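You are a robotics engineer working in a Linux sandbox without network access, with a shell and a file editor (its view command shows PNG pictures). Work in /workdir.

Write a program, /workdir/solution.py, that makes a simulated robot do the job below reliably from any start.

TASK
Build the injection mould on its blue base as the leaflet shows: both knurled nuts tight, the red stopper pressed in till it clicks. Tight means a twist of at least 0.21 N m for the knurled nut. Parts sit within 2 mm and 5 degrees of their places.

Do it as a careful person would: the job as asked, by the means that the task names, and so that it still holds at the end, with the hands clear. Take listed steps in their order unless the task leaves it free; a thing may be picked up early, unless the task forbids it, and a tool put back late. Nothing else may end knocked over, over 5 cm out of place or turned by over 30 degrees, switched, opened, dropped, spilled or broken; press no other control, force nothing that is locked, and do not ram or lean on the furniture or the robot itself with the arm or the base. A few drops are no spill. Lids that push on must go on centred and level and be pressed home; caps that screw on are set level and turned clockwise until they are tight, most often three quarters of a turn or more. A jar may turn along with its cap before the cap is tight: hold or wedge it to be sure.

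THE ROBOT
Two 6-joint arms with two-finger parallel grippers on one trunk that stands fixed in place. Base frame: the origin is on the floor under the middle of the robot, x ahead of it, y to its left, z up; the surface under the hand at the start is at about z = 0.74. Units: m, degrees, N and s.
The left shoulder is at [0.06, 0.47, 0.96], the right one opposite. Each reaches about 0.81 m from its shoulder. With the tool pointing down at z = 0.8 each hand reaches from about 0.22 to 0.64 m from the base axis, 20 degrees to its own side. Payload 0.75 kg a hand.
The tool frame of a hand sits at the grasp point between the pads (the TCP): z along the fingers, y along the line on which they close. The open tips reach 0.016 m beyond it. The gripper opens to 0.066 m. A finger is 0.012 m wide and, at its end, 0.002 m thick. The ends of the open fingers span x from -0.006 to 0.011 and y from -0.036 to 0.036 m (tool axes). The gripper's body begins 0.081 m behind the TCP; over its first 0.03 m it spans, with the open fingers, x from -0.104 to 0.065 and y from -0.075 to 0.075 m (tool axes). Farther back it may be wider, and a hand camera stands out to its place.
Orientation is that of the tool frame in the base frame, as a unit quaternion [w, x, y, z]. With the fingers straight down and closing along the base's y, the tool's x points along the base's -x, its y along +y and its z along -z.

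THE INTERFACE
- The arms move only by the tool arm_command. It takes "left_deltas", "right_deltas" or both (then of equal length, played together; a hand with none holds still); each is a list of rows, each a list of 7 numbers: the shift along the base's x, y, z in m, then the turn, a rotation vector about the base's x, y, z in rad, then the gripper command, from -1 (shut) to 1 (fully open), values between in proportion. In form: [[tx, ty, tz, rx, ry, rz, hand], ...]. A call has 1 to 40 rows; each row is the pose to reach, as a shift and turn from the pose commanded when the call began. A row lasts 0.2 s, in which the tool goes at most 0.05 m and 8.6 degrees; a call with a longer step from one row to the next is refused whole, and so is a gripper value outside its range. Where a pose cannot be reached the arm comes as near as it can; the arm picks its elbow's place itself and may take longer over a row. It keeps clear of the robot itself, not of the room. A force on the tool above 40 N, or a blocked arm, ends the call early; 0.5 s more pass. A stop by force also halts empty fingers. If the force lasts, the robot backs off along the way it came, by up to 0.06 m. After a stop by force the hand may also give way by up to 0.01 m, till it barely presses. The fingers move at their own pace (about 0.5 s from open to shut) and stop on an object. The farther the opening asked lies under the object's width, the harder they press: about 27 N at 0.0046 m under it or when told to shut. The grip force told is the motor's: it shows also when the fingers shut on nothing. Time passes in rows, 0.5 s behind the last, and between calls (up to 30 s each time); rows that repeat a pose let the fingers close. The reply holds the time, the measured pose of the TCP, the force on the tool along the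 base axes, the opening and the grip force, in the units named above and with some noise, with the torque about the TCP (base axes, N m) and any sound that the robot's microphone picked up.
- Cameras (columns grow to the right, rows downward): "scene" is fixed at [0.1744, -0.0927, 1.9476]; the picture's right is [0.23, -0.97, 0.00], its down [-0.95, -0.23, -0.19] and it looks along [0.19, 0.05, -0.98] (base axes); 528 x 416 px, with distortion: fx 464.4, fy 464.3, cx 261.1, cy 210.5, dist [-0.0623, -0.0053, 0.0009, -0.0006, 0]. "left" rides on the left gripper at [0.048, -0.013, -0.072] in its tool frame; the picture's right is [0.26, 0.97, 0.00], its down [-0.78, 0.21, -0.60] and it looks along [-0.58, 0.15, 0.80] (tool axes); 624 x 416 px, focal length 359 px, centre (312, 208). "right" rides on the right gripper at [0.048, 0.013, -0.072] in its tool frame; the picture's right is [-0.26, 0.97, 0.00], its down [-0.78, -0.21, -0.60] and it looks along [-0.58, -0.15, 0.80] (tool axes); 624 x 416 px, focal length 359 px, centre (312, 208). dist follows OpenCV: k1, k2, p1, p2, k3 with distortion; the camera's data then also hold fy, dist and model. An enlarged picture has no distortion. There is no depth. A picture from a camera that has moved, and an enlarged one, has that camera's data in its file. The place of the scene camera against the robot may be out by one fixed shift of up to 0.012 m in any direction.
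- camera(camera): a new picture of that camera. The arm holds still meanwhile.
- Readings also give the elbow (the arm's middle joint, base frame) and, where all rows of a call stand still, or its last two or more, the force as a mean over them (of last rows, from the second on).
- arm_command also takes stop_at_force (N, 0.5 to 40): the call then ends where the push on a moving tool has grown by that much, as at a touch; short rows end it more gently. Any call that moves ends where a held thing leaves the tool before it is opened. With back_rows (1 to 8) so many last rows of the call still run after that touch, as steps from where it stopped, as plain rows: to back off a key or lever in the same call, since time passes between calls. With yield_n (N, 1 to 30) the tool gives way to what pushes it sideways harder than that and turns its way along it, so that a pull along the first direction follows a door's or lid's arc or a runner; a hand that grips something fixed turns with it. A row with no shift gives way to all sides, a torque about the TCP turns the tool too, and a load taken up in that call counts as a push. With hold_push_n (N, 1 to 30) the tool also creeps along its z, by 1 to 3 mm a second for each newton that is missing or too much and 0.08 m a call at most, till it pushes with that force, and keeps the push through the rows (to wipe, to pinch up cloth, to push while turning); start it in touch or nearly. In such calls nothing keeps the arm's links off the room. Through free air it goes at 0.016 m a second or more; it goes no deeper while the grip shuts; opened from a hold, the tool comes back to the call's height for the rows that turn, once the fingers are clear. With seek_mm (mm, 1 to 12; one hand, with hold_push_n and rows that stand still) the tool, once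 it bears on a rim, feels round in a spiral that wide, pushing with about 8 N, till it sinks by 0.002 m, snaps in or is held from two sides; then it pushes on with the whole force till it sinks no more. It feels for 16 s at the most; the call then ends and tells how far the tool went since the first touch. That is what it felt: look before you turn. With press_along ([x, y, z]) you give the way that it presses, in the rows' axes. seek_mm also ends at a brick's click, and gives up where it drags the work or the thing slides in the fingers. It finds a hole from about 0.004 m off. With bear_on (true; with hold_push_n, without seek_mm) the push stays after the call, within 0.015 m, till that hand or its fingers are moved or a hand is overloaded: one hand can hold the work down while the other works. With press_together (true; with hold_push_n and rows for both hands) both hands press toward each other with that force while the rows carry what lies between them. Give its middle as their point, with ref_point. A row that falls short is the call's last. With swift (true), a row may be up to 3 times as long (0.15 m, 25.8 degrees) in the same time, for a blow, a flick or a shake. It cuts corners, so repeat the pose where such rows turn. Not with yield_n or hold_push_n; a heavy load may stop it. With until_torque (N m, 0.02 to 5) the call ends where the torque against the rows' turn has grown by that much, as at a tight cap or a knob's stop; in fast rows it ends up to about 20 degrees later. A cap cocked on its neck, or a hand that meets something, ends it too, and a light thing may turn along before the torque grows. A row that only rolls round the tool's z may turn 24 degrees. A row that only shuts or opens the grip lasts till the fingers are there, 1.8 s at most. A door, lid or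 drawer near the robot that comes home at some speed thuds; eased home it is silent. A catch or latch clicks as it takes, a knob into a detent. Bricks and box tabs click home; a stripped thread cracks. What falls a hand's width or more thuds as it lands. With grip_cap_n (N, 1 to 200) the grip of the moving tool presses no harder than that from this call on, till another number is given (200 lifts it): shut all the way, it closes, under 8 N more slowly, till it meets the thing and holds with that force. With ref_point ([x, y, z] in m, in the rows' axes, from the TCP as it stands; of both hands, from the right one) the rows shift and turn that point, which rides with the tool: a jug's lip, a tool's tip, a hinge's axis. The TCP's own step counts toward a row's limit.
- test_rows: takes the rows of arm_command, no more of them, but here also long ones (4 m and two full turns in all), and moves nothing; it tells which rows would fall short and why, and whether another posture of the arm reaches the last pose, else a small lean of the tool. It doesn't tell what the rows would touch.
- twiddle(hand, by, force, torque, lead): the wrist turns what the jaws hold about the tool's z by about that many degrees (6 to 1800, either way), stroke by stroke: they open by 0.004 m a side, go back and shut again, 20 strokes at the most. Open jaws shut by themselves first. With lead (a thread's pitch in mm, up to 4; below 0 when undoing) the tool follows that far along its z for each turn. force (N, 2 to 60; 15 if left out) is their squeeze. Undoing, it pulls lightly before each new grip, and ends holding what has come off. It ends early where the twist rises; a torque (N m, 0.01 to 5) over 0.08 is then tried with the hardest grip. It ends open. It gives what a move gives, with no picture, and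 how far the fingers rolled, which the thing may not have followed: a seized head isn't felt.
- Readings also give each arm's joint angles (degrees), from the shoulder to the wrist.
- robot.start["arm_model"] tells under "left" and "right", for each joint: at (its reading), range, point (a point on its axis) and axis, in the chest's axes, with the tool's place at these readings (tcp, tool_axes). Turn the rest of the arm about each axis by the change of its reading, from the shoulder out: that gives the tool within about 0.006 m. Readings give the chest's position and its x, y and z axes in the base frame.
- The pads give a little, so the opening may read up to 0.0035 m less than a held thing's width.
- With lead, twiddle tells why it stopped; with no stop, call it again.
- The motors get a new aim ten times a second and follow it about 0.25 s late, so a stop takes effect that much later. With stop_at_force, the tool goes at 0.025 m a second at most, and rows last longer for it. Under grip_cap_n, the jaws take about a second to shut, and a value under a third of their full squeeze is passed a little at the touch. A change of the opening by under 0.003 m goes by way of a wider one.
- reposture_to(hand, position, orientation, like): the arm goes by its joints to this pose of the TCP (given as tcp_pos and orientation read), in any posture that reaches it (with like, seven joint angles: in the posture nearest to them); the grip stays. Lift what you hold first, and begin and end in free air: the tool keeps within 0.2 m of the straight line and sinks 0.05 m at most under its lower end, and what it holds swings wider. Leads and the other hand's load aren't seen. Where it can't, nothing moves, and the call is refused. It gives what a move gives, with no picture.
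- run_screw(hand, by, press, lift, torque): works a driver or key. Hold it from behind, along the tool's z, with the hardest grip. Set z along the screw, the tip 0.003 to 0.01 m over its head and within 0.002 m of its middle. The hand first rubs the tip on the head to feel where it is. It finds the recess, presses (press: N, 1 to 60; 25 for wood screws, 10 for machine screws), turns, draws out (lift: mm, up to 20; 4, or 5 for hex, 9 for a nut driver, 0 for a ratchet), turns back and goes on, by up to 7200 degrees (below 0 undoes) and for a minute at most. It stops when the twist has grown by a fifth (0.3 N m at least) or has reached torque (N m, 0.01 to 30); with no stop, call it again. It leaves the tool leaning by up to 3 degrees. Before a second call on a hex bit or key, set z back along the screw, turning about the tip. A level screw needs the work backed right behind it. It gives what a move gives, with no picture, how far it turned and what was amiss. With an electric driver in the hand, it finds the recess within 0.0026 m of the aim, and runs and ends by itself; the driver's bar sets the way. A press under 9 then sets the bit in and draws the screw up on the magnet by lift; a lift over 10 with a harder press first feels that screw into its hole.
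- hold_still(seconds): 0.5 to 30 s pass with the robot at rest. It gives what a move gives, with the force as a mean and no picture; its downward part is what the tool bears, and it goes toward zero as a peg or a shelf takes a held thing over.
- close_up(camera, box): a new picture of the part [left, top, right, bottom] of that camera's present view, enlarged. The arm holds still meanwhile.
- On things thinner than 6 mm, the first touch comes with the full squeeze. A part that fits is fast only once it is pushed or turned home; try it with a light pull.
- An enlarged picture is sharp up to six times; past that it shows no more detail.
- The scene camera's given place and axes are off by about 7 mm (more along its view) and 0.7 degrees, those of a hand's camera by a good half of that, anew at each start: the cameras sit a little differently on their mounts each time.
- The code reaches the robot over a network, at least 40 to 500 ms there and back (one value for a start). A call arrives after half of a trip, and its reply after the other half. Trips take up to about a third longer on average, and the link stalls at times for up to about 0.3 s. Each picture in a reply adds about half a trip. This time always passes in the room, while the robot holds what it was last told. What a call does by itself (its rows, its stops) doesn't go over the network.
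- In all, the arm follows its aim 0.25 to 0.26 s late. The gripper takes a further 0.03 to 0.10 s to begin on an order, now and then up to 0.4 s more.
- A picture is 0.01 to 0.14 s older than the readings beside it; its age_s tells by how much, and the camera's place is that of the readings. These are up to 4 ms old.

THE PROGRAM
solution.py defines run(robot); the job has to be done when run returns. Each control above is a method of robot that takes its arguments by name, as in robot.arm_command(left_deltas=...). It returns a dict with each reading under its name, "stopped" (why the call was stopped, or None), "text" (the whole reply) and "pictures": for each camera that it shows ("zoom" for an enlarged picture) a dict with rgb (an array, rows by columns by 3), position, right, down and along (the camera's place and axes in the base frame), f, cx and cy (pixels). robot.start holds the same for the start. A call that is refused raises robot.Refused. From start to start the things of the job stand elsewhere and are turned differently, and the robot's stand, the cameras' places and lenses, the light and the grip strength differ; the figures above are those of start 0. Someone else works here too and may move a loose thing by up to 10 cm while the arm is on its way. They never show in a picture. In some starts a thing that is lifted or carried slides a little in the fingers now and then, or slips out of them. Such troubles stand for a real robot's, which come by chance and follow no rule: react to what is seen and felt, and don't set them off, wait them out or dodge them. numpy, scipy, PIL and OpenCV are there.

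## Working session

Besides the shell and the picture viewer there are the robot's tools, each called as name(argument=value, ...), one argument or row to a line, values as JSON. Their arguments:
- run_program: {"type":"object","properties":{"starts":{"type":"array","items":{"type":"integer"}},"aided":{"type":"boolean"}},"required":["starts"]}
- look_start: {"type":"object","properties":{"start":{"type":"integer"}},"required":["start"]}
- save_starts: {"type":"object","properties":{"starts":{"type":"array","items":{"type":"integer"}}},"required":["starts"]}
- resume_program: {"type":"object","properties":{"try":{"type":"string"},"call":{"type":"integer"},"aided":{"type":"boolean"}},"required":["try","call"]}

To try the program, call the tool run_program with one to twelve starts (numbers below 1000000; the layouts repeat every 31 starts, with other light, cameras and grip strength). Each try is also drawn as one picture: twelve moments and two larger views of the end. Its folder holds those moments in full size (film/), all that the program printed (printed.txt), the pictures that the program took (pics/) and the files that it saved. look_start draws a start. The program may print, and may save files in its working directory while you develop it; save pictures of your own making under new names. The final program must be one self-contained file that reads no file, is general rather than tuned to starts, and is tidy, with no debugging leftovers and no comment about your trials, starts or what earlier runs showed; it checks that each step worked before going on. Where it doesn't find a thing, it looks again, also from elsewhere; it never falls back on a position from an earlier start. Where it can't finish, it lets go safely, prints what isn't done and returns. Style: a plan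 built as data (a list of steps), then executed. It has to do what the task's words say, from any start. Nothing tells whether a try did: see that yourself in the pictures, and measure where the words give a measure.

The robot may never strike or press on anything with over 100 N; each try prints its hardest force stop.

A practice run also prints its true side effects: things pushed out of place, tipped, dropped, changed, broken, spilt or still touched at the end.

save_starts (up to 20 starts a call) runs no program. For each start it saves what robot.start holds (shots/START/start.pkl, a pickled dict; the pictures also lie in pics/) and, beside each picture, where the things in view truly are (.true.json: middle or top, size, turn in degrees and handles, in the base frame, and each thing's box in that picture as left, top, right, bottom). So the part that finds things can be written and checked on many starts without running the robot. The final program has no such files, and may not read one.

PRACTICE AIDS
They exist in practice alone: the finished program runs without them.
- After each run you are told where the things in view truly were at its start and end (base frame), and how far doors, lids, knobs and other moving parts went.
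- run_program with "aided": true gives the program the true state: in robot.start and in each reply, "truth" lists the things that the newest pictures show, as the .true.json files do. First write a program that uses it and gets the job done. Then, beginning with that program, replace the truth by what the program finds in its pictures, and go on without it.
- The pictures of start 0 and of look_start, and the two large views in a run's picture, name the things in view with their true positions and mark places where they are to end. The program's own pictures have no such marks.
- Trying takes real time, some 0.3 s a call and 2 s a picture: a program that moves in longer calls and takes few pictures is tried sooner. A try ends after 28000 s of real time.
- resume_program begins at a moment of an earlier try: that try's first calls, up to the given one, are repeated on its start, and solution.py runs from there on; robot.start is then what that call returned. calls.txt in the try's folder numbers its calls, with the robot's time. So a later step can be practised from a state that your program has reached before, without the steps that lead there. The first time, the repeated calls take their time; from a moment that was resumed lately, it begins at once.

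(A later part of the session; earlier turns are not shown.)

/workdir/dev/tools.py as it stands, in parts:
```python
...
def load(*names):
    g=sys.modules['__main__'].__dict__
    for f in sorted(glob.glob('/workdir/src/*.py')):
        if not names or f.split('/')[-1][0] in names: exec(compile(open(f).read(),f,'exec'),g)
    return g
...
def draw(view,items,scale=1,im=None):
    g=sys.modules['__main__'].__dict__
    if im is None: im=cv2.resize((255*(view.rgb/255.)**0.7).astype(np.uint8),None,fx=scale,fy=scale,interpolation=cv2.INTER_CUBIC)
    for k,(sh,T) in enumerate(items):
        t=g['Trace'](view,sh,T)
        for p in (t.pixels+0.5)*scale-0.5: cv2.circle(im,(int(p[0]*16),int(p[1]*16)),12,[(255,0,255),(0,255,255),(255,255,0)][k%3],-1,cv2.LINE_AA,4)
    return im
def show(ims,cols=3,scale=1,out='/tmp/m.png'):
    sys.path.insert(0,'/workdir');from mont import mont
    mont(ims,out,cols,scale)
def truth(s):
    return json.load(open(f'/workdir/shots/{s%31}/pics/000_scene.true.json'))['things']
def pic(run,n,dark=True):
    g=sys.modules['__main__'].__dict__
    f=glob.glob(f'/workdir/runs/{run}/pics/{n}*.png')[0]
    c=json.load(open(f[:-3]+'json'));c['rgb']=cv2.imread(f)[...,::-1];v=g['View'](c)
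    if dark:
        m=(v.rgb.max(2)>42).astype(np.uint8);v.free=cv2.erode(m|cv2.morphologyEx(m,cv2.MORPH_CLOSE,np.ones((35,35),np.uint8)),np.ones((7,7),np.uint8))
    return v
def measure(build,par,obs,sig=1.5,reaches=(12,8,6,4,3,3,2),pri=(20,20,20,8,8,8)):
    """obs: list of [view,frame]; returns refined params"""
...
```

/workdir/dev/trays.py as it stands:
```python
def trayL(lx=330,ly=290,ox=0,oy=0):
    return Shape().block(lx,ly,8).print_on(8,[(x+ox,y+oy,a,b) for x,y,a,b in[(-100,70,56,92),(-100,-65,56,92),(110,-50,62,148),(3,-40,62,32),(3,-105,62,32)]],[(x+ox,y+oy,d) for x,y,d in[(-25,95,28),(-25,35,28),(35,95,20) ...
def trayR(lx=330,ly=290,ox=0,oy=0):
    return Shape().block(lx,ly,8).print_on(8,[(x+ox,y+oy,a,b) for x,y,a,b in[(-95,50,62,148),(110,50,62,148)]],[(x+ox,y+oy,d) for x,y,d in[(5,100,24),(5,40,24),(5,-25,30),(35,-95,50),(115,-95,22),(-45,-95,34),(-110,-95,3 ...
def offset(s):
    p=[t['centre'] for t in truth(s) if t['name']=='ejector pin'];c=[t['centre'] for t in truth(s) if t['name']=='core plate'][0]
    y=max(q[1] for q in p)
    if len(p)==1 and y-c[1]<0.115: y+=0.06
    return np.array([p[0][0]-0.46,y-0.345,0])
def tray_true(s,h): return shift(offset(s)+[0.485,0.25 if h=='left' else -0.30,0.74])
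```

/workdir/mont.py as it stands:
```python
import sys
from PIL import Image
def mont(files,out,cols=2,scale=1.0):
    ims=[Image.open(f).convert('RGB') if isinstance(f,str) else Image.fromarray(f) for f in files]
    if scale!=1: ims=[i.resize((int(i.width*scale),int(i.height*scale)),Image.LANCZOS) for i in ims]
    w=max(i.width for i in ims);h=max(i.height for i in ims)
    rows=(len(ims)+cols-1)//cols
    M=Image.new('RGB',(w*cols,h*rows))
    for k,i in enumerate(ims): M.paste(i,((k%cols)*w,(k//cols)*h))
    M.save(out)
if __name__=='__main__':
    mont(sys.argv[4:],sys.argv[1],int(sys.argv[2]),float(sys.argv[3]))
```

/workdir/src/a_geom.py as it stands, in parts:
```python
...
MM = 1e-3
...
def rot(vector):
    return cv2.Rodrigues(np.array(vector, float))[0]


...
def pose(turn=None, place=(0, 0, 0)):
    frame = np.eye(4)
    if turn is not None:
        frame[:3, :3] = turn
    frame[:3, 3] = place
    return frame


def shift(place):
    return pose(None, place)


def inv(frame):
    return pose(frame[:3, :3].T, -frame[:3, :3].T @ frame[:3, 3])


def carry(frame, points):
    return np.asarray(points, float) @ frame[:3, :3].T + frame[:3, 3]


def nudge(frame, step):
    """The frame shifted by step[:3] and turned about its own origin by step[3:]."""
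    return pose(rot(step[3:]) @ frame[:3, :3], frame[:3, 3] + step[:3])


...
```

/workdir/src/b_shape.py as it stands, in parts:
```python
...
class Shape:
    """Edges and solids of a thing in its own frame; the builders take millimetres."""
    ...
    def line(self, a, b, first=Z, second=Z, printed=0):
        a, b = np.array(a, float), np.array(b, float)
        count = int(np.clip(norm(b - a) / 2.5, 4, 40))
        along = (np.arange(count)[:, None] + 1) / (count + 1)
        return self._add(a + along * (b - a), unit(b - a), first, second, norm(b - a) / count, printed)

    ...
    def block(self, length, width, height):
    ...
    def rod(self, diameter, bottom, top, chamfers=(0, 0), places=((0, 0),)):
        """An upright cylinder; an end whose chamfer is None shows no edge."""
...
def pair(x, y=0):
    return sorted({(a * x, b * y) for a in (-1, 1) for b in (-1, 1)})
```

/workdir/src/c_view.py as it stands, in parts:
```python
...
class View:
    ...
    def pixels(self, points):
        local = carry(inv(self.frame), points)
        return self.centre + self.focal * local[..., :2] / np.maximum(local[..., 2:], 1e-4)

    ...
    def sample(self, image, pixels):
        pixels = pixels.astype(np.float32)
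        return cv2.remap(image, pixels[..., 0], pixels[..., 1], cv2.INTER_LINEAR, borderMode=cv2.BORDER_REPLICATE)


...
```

View /tmp/m.png

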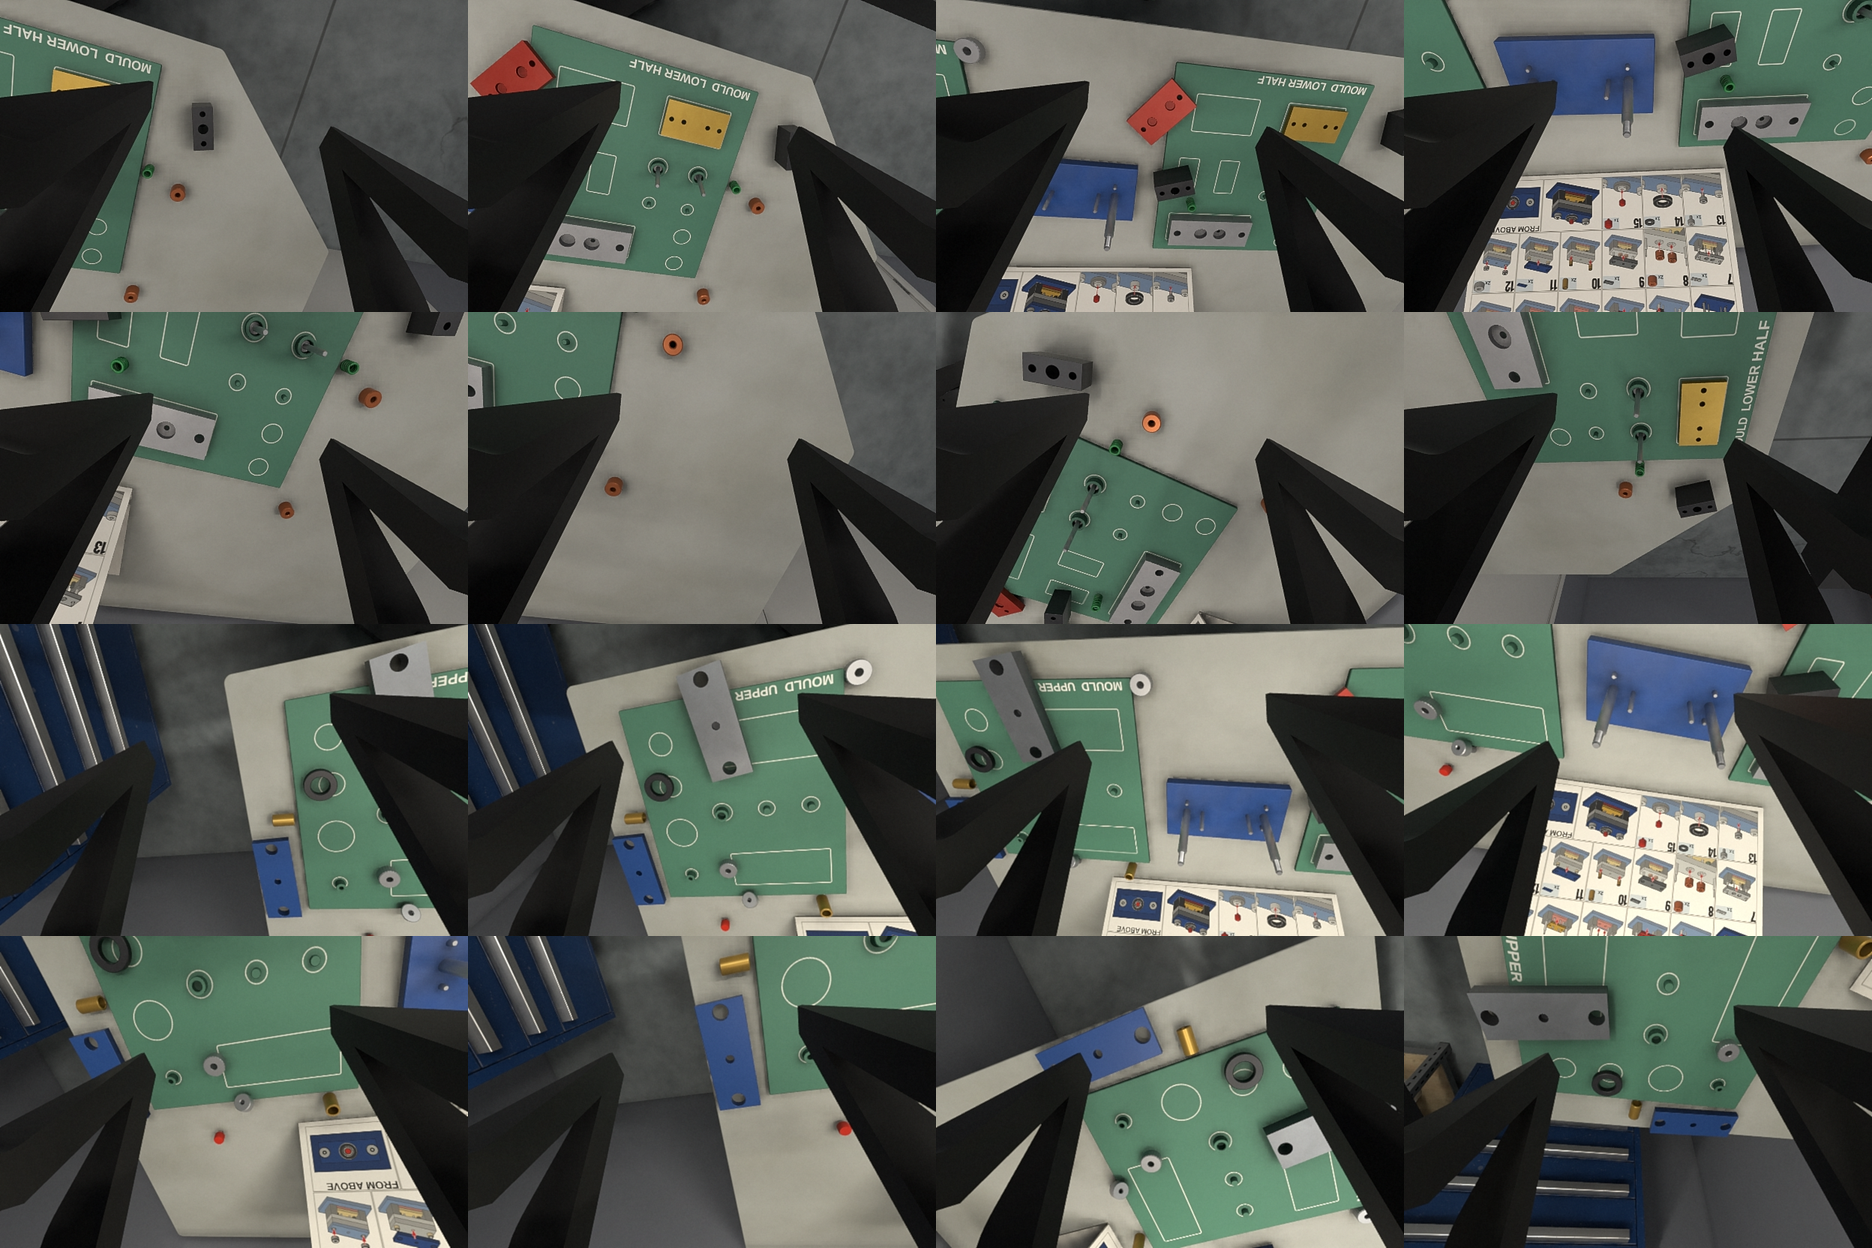

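```bash
cd /workdir && P=runs/006_start0/pics; python3 mont.py /tmp/m.png 3 1 $P/007*.png $P/011*.png $P/012*.png $P/024*.png $P/025*.png $P/026*.png $P/029*.png $P/030*.png $P/037*.png $P/038*.png $P/015*.png $P/019*.png; cat /tmp/b.py; python3 -c "
import pickle;s=pickle.load(open('shots/0/start.pkl','rb'));print(s['arm_model']['left']['range'],s['arm_model']['right']['range'])"
```

```text
import sys;sys.path.insert(0,'dev')
from tools import *
load();exec(open('dev/trays.py').read())
from scipy.optimize import least_squares
D=pickle.load(open('/tmp/cal.pkl','rb'))
def q_of(h,j):
    sg=-1 if h=='left' else 1
    return np.radians([sg*j[0],j[1],j[3],sg*j[4],j[5],sg*j[6]])
def chain(h,q):
    sg=-1 if h=='left' else 1
    p0=np.array([0.06,-sg*0.47,0.96]);R1=rot(Z*q[0]);R2=R1@rot(Y*q[1]);p1=p0+R2@[0.06,0,0.3];R3=R2@rot(Y*q[2]);p2=p1+R3@[0,0,0.3]
    R4=R3@rot(Z*q[3]);R5=R4@rot(Y*q[4]);R6=R5@rot(Z*q[5])
    return pose(R6,p2+R6@[0,0,0.1997]),np.array([p0,p0,p1,p2,p2,p2]),np.array([Z,R1[:,1],R1[:,1],R3[:,2],R4[:,1],R5[:,2]])
def tool(r,h):
    q=r[h+'_orientation'];return pose(Rotation.from_quat(q[1:]+q[:1]).as_matrix(),r[h+'_tcp_pos'])
for s in (0,4,8):
  for h in('left','right'):
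    d=[x for x in D if x[0]==s and x[1]==h]
    M=[inv(tool(x[2],h))@x[3] for x in d];m=nudge(M[0],np.median([gap(a,M[0]) for a in M],0))
    def res(p,raw=False):
        o=[]
        for x in d:
            q=q_of(h,x[2][h+'_joint angles']);T,P,A=chain(h,q)
            pts=[(P[2]+P[0])/2,(P[2]+P[3])/2,P[3]+0.4*(T[:3,3]-P[3])];ms=[0.8,0.75,0.8]
            tq=np.array([sum(np.cross(c-P[j],-9.8*mm*Z)@A[j] for c,mm in list(zip(pts,ms))[[0,0,1,2,2,2][j]:]) for j in range(6)])
            T2=chain(h,q+p[:6]*DEG+p[12:18]*DEG*tq)[0]
            C=T2@inv(T)@x[3]@pose(rot(p[9:12]*DEG),p[6:9]*MM)
            if raw: 
                g=gap(C,x[4]);o.append(np.r_[g[:3]/MM,g[3:]/DEG,(carry(C,[0,0,.2])-carry(x[4],[0,0,.2]))/MM])
            else:
                o.append(np.r_[(carry(C,[0,0,.2])-carry(x[4],[0,0,.2]))/MM/0.4,gap(C,x[4])[3:]/DEG/0.2])
        return np.array(o) if raw else np.r_[np.ravel(o),p/np.r_[[4]*6,[4]*3,[.5]*3,[.5]*6]]
    r=least_squares(res,np.zeros(18));R=res(r.x,True)
    print(s,h,'off',r.x[:6].round(2),'cam',r.x[6:12].round(1),'flex',r.x[13:17].round(2),'rms',R.std(0).round(2), 'mount sd',(np.std([gap(a,m) for a in M],0)[:3]/MM).round(2))
    if s==0 and h=='left': print(R.round(2))
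[[-175.0, 175.0], [-104.0, 70.0], [0.0, 0.0], [2.0, 178.0], [-175.0, 175.0], [-105.0, 126.0], [-175.0, 175.0]] [[-175.0, 175.0], [-104.0, 70.0], [0.0, 0.0], [2.0, 178.0], [-175.0, 175.0], [-105.0, 126.0], [-175.0, 175.0]]
```

View /tmp/m.png

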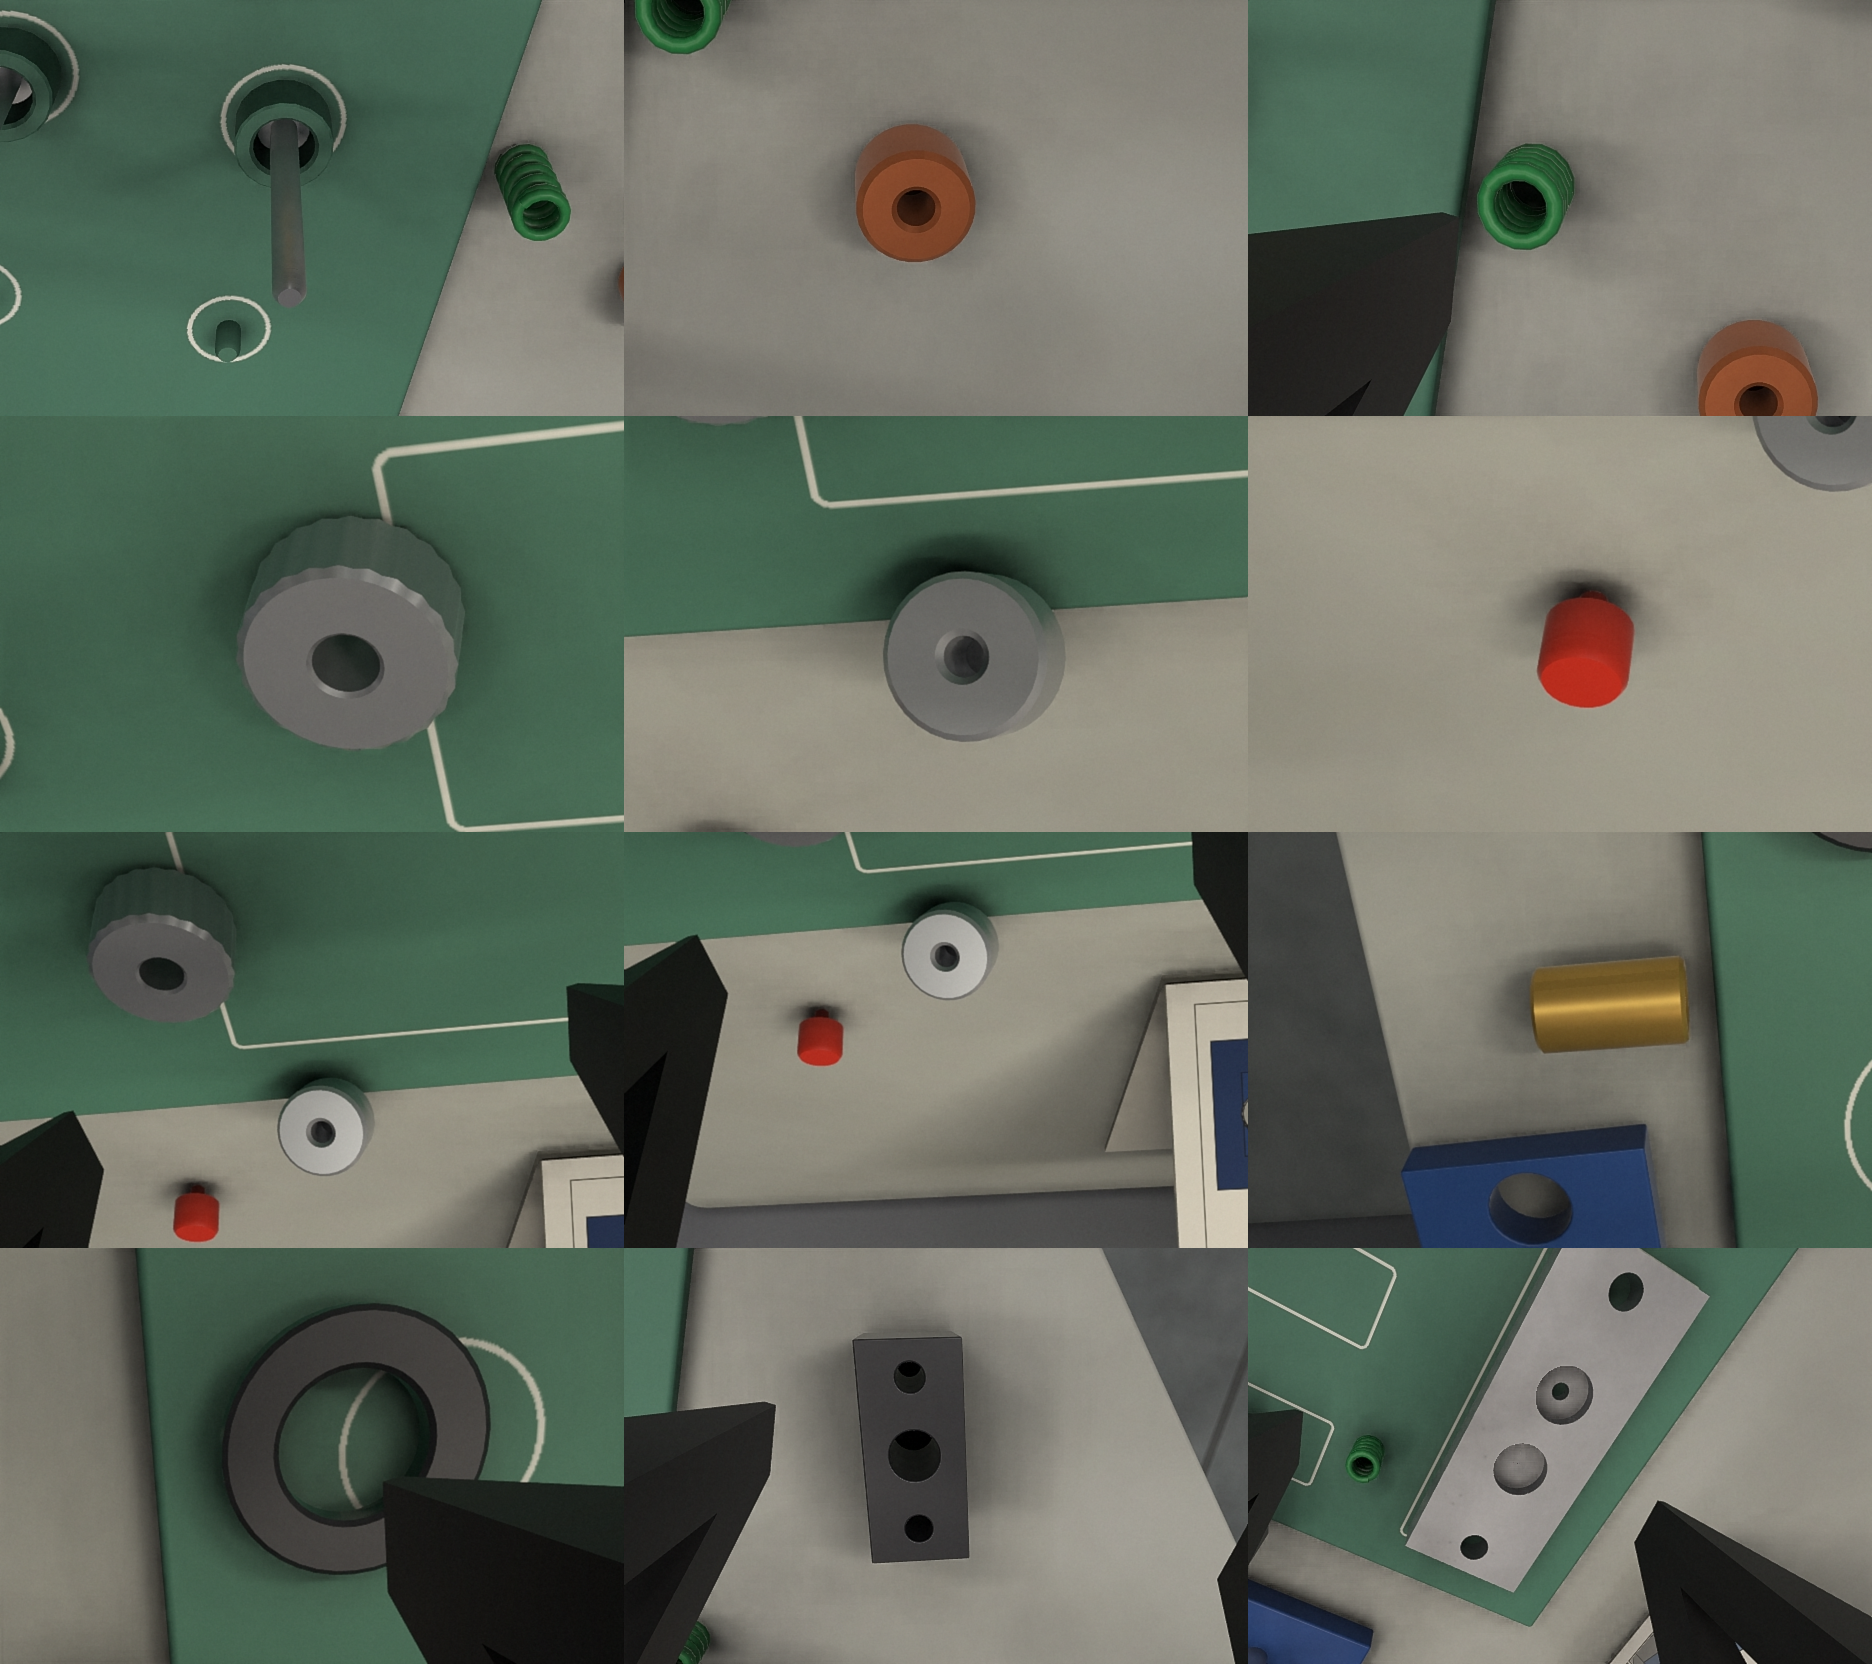

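```bash
cd /workdir && P=runs/006_start0/pics; python3 mont.py /tmp/m.png 3 1 $P/044*.png $P/045*.png $P/047*.png $P/048*.png $P/049*.png $P/052*.png $P/058*.png $P/061*.png $P/065*.png; ls runs/003_start0/pics/*.png runs/004_start0/pics/*.png | xargs -n1 basename | tr '\n' ' '; python3 - <<'E'
import json,glob,collections,pickle
import numpy as np
D=collections.defaultdict(collections.Counter)
for f in glob.glob('/workdir/runs/010_*/log.pkl'):
    log,_=pickle.load(open(f,'rb'));seen=set()
    for n,kw,r in log:
        if isinstance(r,str): continue
        for t in r.get('truth') or []:
            k=(t['name'],tuple(t['centre']))
            if k in seen: continue
            seen.add(k);D[t['name']][(tuple(t['size']),t.get('tilt'),round(t['centre'][2],3))]+=1
for k in ['ejector pin','return spring','core insert','guide bush','sprue bush','locating ring','knurled nut','dust stopper','spacer block']: print(k,D[k].most_common(14))
E
```

```text
000_left.png 000_right.png 000_scene.png 001_zoom.png 002_zoom.png 003_zoom.png 004_zoom.png 005_zoom.png 000_left.png 000_right.png 000_scene.png 002_left.png 017_right.png 020_right.png 022_right.png 025_right.png 027_right.png 035_right.png 038_right.png ejector pin [(((0.012, 0.012, 0.063), 0, 0.779), 24)]
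return spring [(((0.014, 0.014, 0.023), 0, 0.751), 14), (((0.014, 0.014, 0.023), 0, 0.759), 10)]
core insert [(((0.022, 0.021, 0.018), 0, 0.757), 12), (((0.022, 0.021, 0.018), 0, 0.749), 10), (((0.022, 0.021, 0.018), 28, 0.752), 1), (((0.022, 0.021, 0.018), 90, 0.75), 1)]
guide bush [(((0.018, 0.017, 0.031), 0, 0.755), 14), (((0.018, 0.017, 0.031), 0, 0.763), 5), (((0.018, 0.017, 0.031), 90, 0.749), 5)]
sprue bush [(((0.024, 0.023, 0.032), 0, 0.764), 7), (((0.024, 0.023, 0.032), 0, 0.756), 2), (((0.024, 0.023, 0.032), 45, 0.754), 1)]
locating ring [(((0.044, 0.042, 0.01), 0, 0.753), 4), (((0.044, 0.042, 0.01), 0, 0.745), 3), (((0.044, 0.042, 0.01), 12, 0.749), 1), (((0.044, 0.042, 0.01), 13, 0.75), 1)]
knurled nut [(((0.028, 0.027, 0.014), 0, 0.755), 2), (((0.028, 0.027, 0.014), 0, 0.747), 2), (((0.028, 0.027, 0.014), 24, 0.752), 1)]
dust stopper []
spacer block [(((0.026, 0.056, 0.043), 0, 0.761), 12), (((0.026, 0.056, 0.043), 0, 0.769), 8), (((0.026, 0.056, 0.043), 17, 0.768), 1), (((0.026, 0.056, 0.043), 90, 0.753), 1), (((0.026, 0.056, 0.043), 61, 0.762), 1), (((0.026, 0.056, 0.043), 9, 0.766), 1)]
```

View /tmp/m.png

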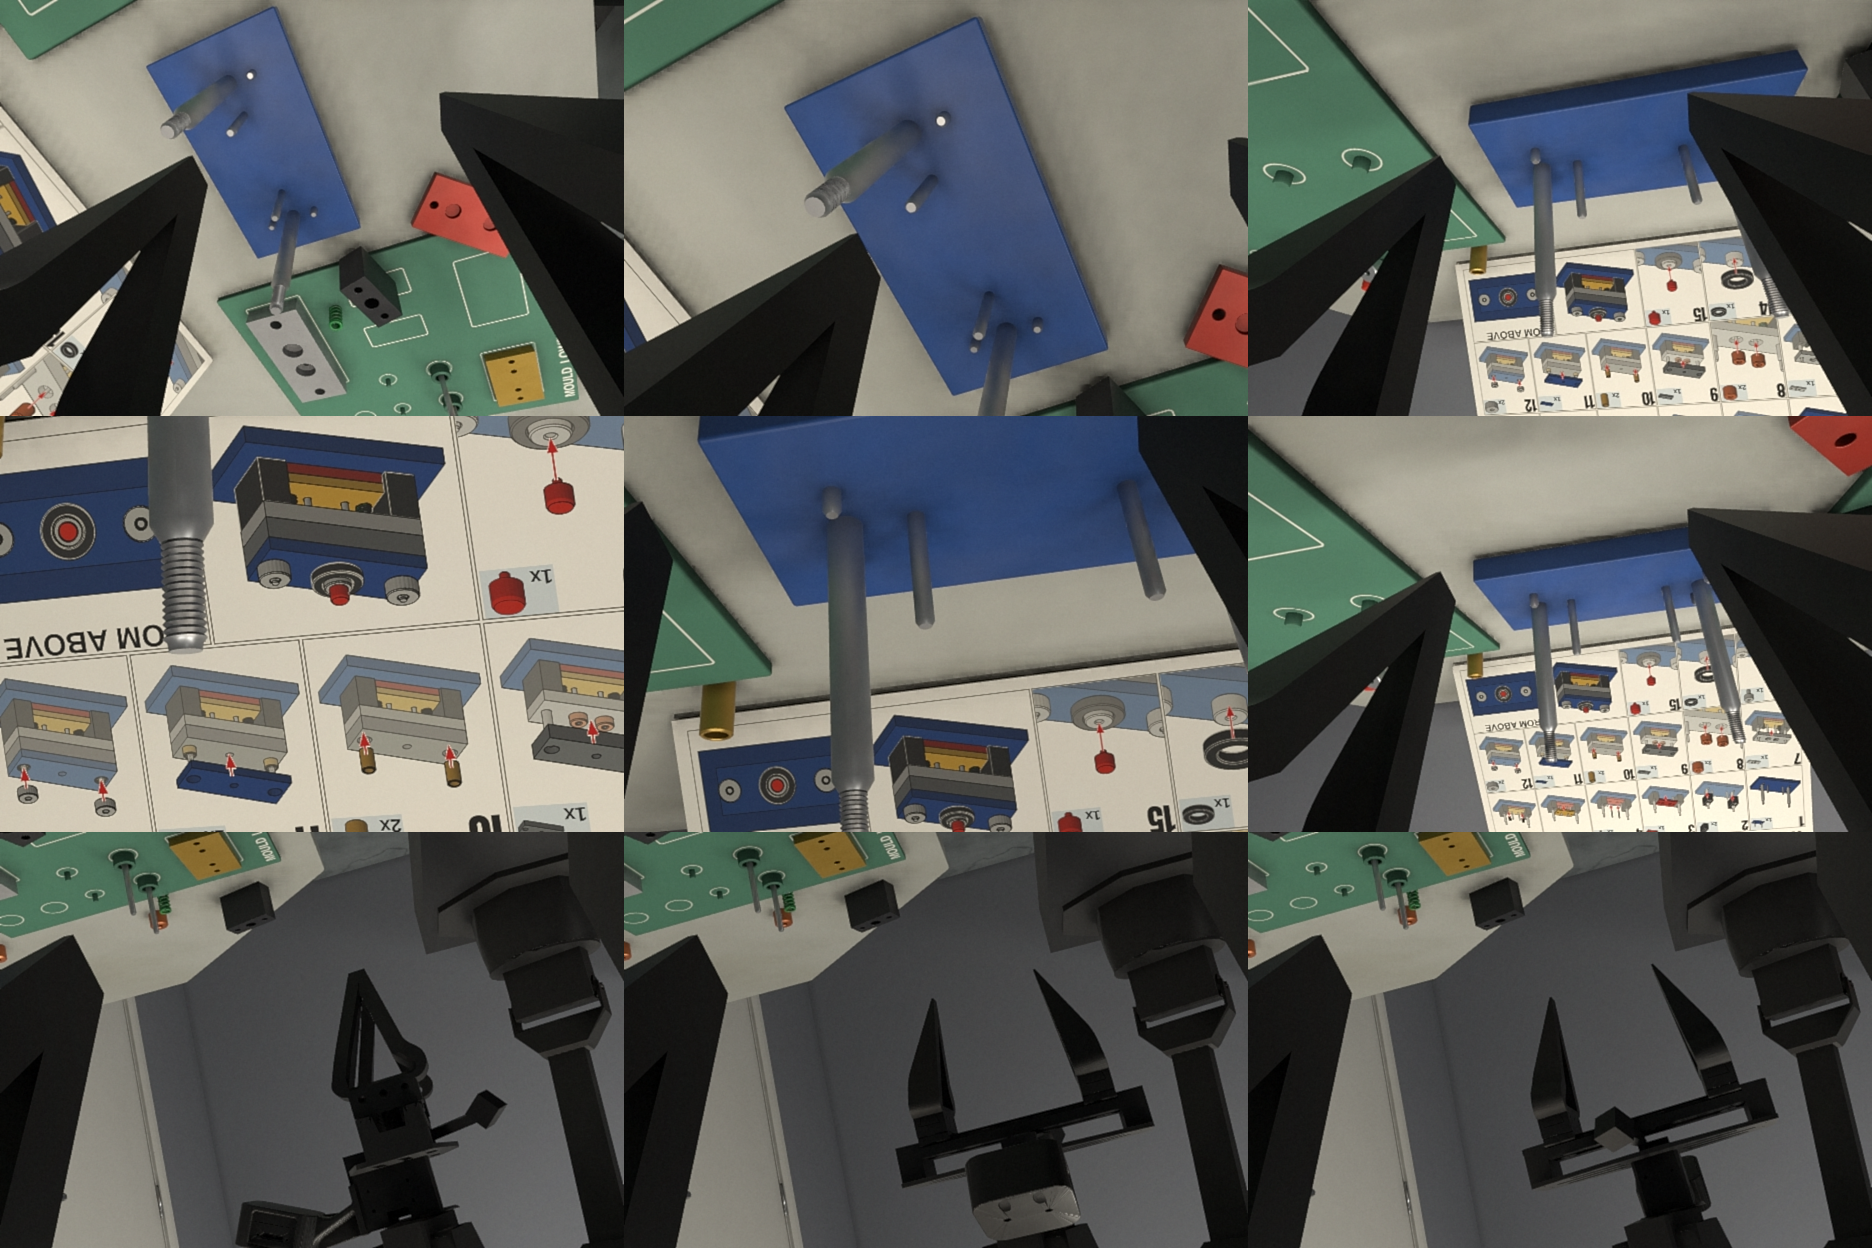

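```bash
cd /workdir && cat > /tmp/a.py <<'E'
import sys;sys.path.insert(0,'dev')
from tools import *
load()
R='006_start0'
def base(h=12,gd=6,gt=53,dd=6,dt=22,pd=12,pt=104,td=8,tt=126,px=58,gx=34,dy=19,c=1):
    return (Shape().block(180,100,h).rod(pd,h,pt,(None,0),pair(px)).rod(td,pt+4,tt,(None,c),pair(px))
      .rod(gd,h,gt,(None,c),pair(gx)).rod(dd,h,dt,(None,c),pair(px,dy)))
t=truth(0)[0];print(t)
def pnp(v,P,px):
    K=np.array([[v.focal,0,v.centre[0]],[0,v.focal,v.centre[1]],[0,0,1]])
    ok,r,t=cv2.solvePnP(np.array(P,float)*MM,np.array(px,float),K,None,flags=cv2.SOLVEPNP_SQPNP);return v.frame@pose(rot(r.ravel()),t.ravel())
v44,v45,v47,v48,v49,v52=[pic(R,n) for n in('044','045','047','048','049','052')]
T1=pnp(v45,[(90,50,12),(90,-50,12),(-90,-50,12),(-90,50,12)],[(785-624,105),(978-624,17),(1107-624,348),(953-624,394)])
print(T1)
T2=pnp(v47,[(90,-50,12),(90,50,12),(-90,-50,12),(58,0,126),(-58,0,126)],[(1469-1248,124),(1516-1248,207),(1806-1248,68),(1547-1248,334),(1781-1248,314)])
T3=pnp(v52,[(90,-50,12),(90,50,12),(58,0,126),(-58,0,126),(-34,0,12)],[(1474-1248,579-416),(1508-1248,629-416),(1551-1248,758-416),(1737-1248,742-416),(1666-1248,589-416)])
obs=[[v44,T1],[v45,T1],[v47,T2],[v49,T2],[v52,T3]]
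sh=measure(base,dict(h=12,gd=6,gt=53,dd=6,dt=22,pd=12,pt=104,td=8,tt=126,px=58,gx=34,dy=19),obs,sig=3)
show([draw(v,[(sh,T)],1.5) for v,T in obs]+[draw(v48,[(sh,obs[3][1])],1.5)],2)
E
python3 /tmp/a.py
```

```text
{'name': 'mould base', 'centre': [0.519, -0.026, 0.803], 'size': [0.18, 0.1, 0.126], 'yaw': -92.0, 'tilt': 0, 'foot_top_z': [0.74, 0.866], 'box': [221, 147, 296, 200]}
[[-0.056  0.998  0.027  0.518]
 [-0.99  -0.051 -0.132  0.001]
 [-0.13  -0.034  0.991  0.773]
 [ 0.     0.     0.     1.   ]]
h=14.43(0.09) gd=5.89(0.04) gt=56.23(0.14) dd=5.62(0.11) dt=24.04(0.17) pd=11.78(0.05) pt=102.98(0.14) td=7.63(0.07) tt=124.13(0.16) px=58.28(0.04) gx=34.17(0.03) dy=19.05(0.11) scores [0.67 0.64 0.77 0.73 0.76]
```

View /tmp/m.png

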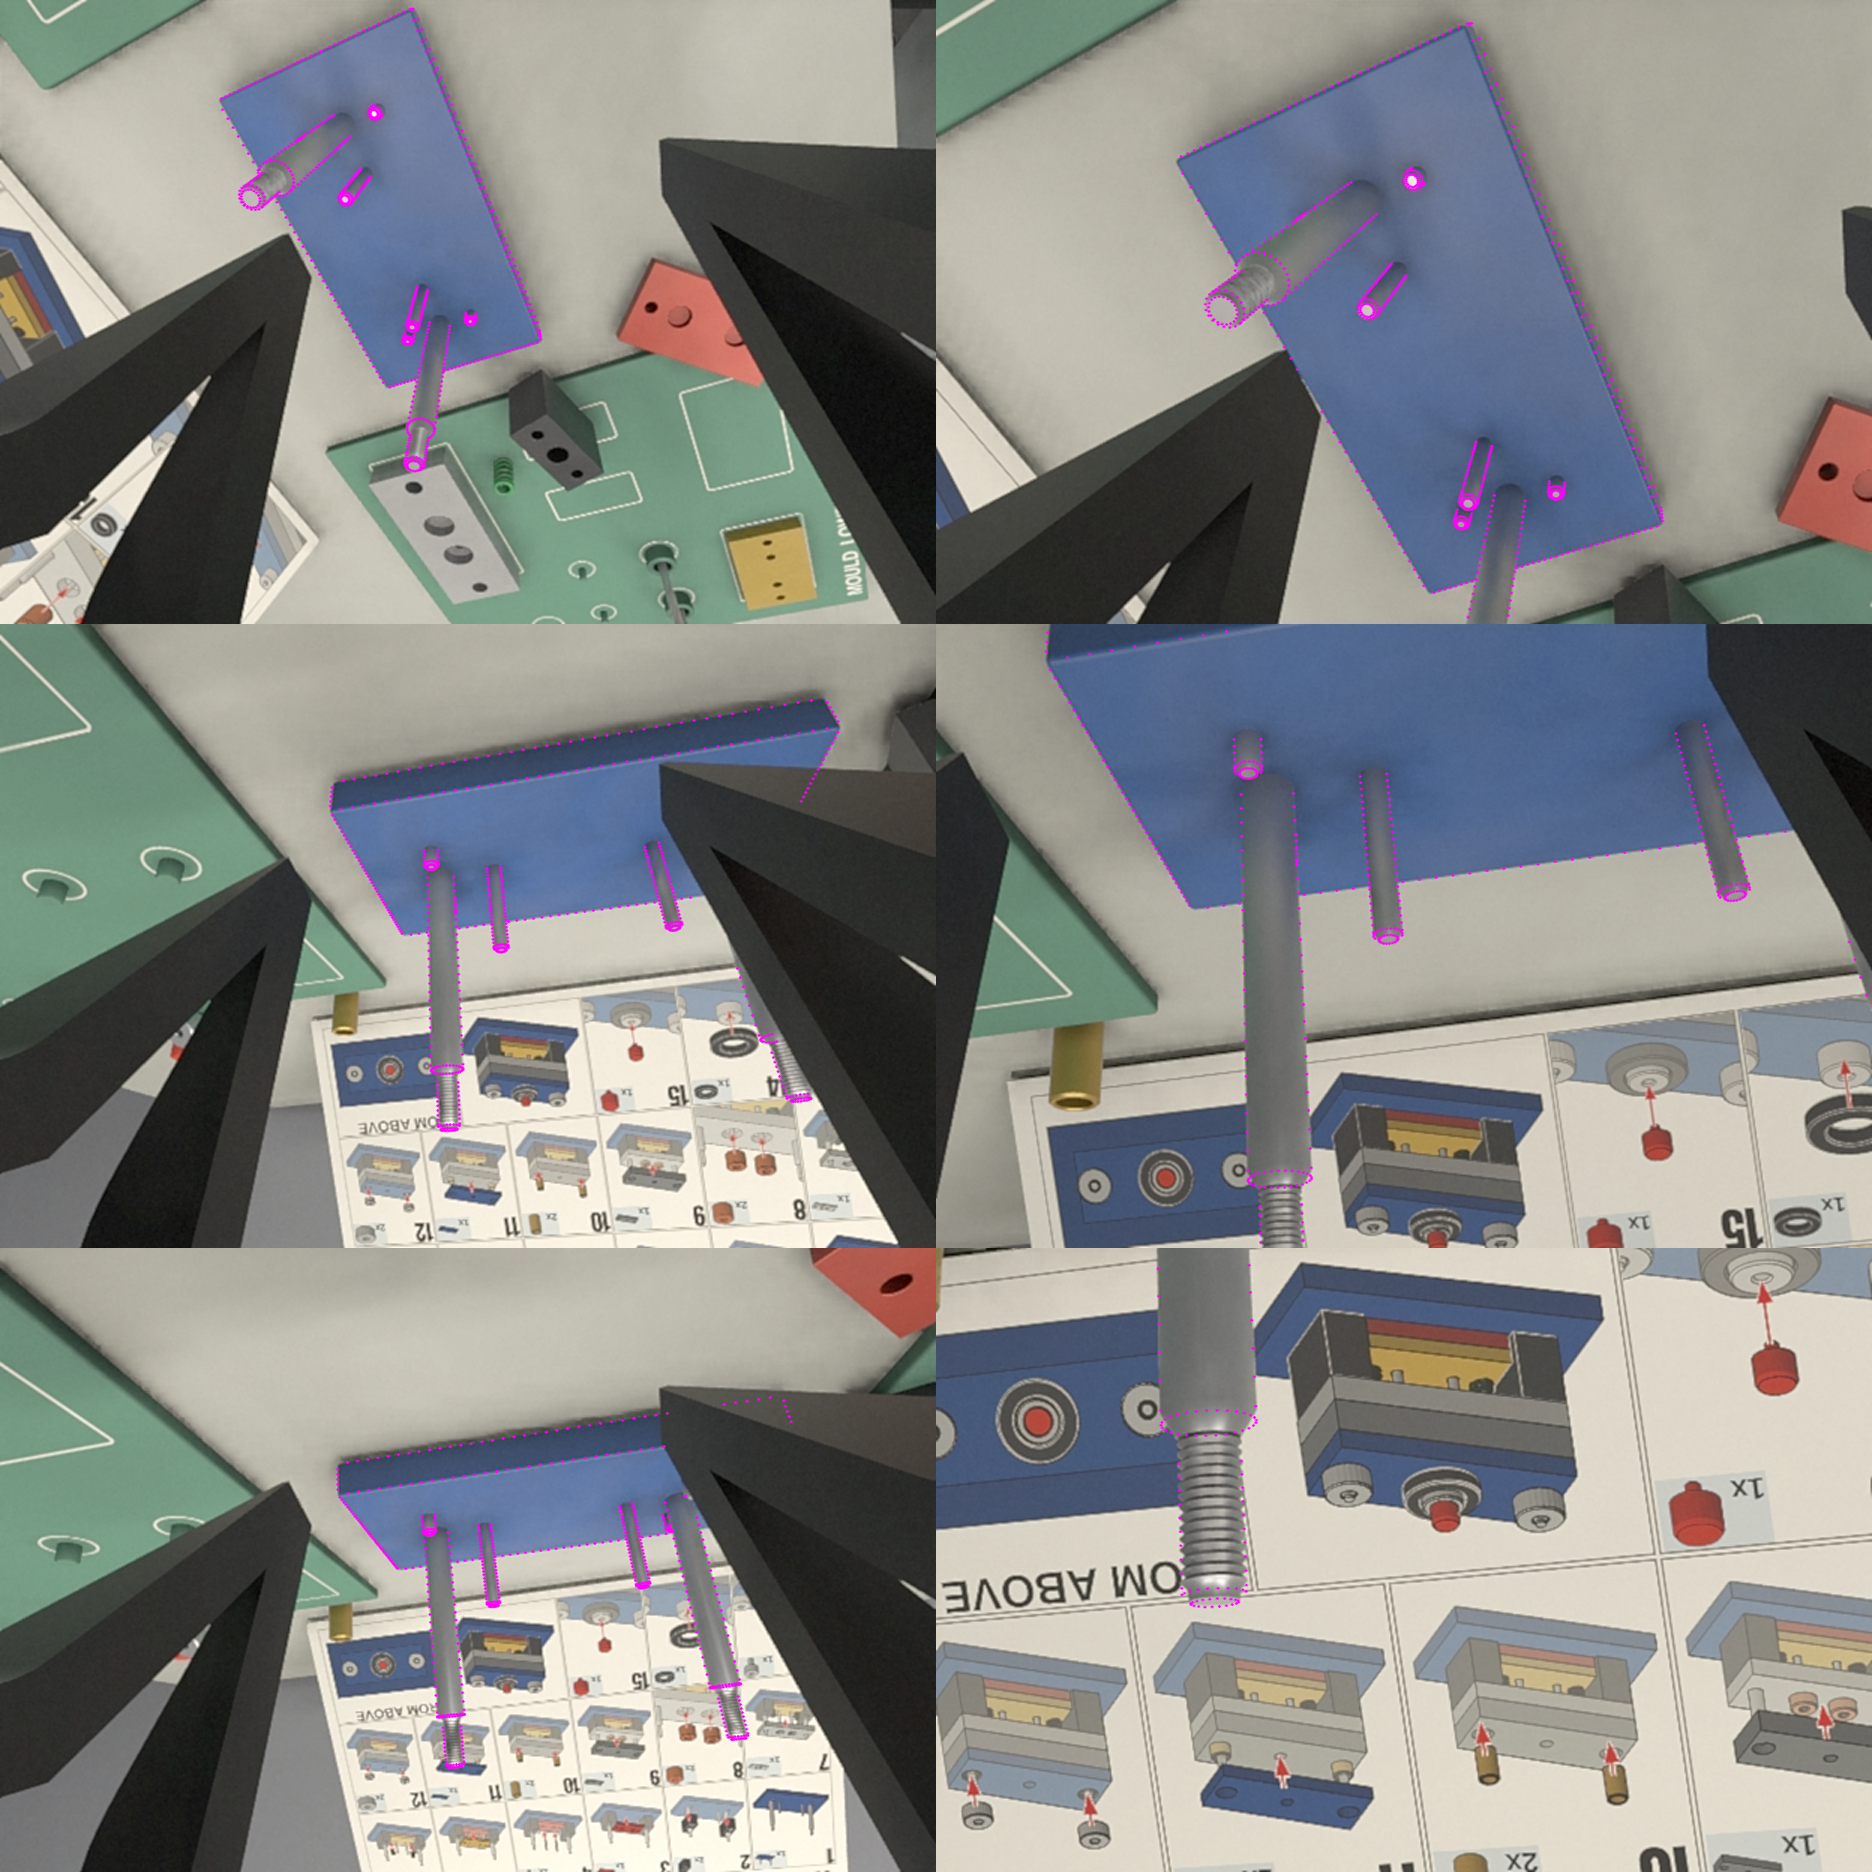

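```bash
cd /workdir && cat >> /tmp/a.py <<'E'
def base2(L=180,W=100,b=1,gd=6,gt=58,dt=26,pd=12,pt=104.5,td=8,tt=126,c=1,c2=1):
    s=Shape().block(L,W,16-b);s.edges[:,2]+=b*MM;s.boxes=[(lo+b*MM*Z,hi+b*MM*Z) for lo,hi in s.boxes]
    return (s.rod(pd,16,pt,(None,None),pair(58)).rod(td,pt+4,tt,(None,c2),pair(58))
      .rod(gd,16,gt,(None,c),pair(34)).rod(gd,16,dt,(None,c),pair(58,19)))
for o in obs: o[1]=o[1]@shift(-1.6*MM*Z)
sh=measure(base2,dict(L=179.4,W=99.4,b=1.5,gd=6,gt=58,dt=26,pd=12,td=8,tt=125.7,c=1,c2=1),obs,sig=3,reaches=(6,4,3,3,2,2))
E
python3 /tmp/a.py | tail -1; grep -rn "def fingers" -A12 /tmp/*.py | head -30
cat > /tmp/c.py <<'E'
import sys;sys.path.insert(0,'dev')
from tools import *
load()
R='006_start0'
def fingers(w):
    s=Shape()
    for sd in(-1,1):
        tip=np.array([2.5,sd*w/2,16]);a=tip+[4.93,sd*2.05,0];b=tip+[-4.93,0,0]
        s.line(a,a+50*np.array([.213,sd*.414,-1]),X,-X).line(b,b+50*np.array([-.341,sd*.093,-1]),X,-X).line(tip+[4.93,0,0],b,X,-X)
    return s
log=pickle.load(open('runs/006_start0/log.pkl','rb'))
print(len(log),[ (l[0],l[1]) for l in log[-14:]])
for l in log[-14:]:
    r=l[-1]
    if 'left_tcp_pos' in r: print(l[0],r['left_tcp_pos'],r['left_orientation'],r['left_grip_width'])
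    else: print(l[0])
E
python3 /tmp/c.py
```

```text
L=179.65(0.11) W=98.59(0.09) b=1.44(0.09) gd=5.81(0.04) gt=57.93(0.12) dt=25.71(0.13) pd=11.75(0.05) td=7.57(0.08) tt=125.45(0.15) c=0.91(0.06) c2=0.90(0.07) scores [0.74 0.68 0.79 0.76 0.77]
58 [('pic', 'right'), ('go', 'right'), ('pic', 'right'), ('go', 'right'), ('go', 'left'), ('go', 'right'), ('pic', 'right'), ('pic', 'right'), ('go', 'left'), ('go', 'right'), ('pic', 'right'), ('go', 'left'), ('go', 'right'), ('pic', 'right')]
pic
go [0.3005, 0.3004, 1.054] [-0.002, 0.003, 1.0, -0.007] 0.0661
pic
go [0.3003, 0.3005, 1.054] [-0.002, 0.003, 1.0, -0.007] 0.0661
go [0.2472, 0.1047, 1.0022] [0.001, 0.003, 1.0, -0.003] 0.0661
go [0.2474, 0.1036, 1.0025] [0.002, 0.002, 1.0, -0.004] 0.0661
pic
pic
go [0.2476, 0.1025, 1.0027] [-0.014, 0.705, 0.709, -0.009] 0.0661
go [0.248, 0.1022, 1.0028] [-0.014, 0.705, 0.709, -0.008] 0.0661
pic
go [0.2504, 0.1037, 1.0026] [0.016, -0.706, 0.708, 0.01] 0.0661
go [0.2504, 0.1035, 1.0027] [0.016, -0.706, 0.708, 0.01] 0.0661
pic
```

```bash
cd /workdir && cat > /tmp/c.py <<'E'
import sys;sys.path.insert(0,'dev')
from tools import *
from scipy.optimize import least_squares
load()
R='006_start0'
def T(p,q): return pose(Rotation.from_quat(q[1:]+q[:1]).as_matrix(),p)
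Ts=[T([0.2474, 0.1036, 1.0025],[0.002, 0.002, 1.0, -0.004]),T([0.248, 0.1022, 1.0028],[-0.014, 0.705, 0.709, -0.008]),T([0.2504, 0.1035, 1.0027],[0.016, -0.706, 0.708, 0.01])]
V=[pic(R,n,False) for n in('058','061','065')]
O=[(0,(2.5,-34,16),(357,971-832)),(1,(2.5,-34,16),(934-624,997-832)),(1,(2.5,34,16),(1035-624,969-832)),(2,(2.5,34,16),(1551-1248,996-832)),(2,(2.5,-34,16),(1653-1248,964-832))]
for k,p,px in O: print(V[k].pixels(carry(Ts[k],np.array(p)*MM)),px)
best=None
for sg in(1,-1):
  def res(p):
    return np.r_[np.ravel([V[k].pixels(carry(nudge(Ts[k],p),np.array(P)*[1,sg if k else 1,1]*MM))-px for k,P,px in O]),p[:3]/0.03,p[3:]/0.03]
  r=least_squares(res,np.zeros(6));print(r.cost,r.x)
  if best is None or r.cost<best.cost: best=r
ims=[]
for k,ax in((0,0),(1,1),(2,1)):
    F=nudge(Ts[k],best.x);u,z=np.meshgrid(np.arange(-120,100,1/3),np.arange(-200,30,1/3))
    P=np.zeros(u.shape+(3,));P[...,ax]=u;P[...,2]=z
    im=(255*(V[k].sample(V[k].rgb,V[k].pixels(carry(F,P*MM)))/255.)**0.5).astype(np.uint8).copy()
    for a in range(-120,100,20):
        cv2.line(im,((a+120)*3,0),((a+120)*3,700),(255,255,0) if a else(255,0,0),1);cv2.putText(im,str(a),((a+120)*3,12),0,.4,(0,255,255))
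    for a in range(-200,30,20):
        cv2.line(im,(0,(a+200)*3),(700,(a+200)*3),(255,255,0) if a else(255,0,0),1);cv2.putText(im,str(a),(0,(a+200)*3),0,.4,(0,255,255))
    ims.append(im);print(carry(inv(F),V[k].eye))
show(ims,3)
E
python3 /tmp/c.py
```

```text
[360.392  50.227] (357, 139)
[415.854  46.867] (310, 165)
[313.69   79.108] (411, 137)
[410.85  42.63] (303, 164)
[309.182  78.635] (405, 132)
3773.496806922303 [ 0.012 -0.061  0.062  0.162  0.566  2.235]
7.951238972529304 [ 0.02   0.004  0.052  0.064  0.008 -0.038]
[ 0.021 -0.454 -0.078]
[-0.451 -0.029 -0.085]
[ 0.449  0.023 -0.1  ]
```

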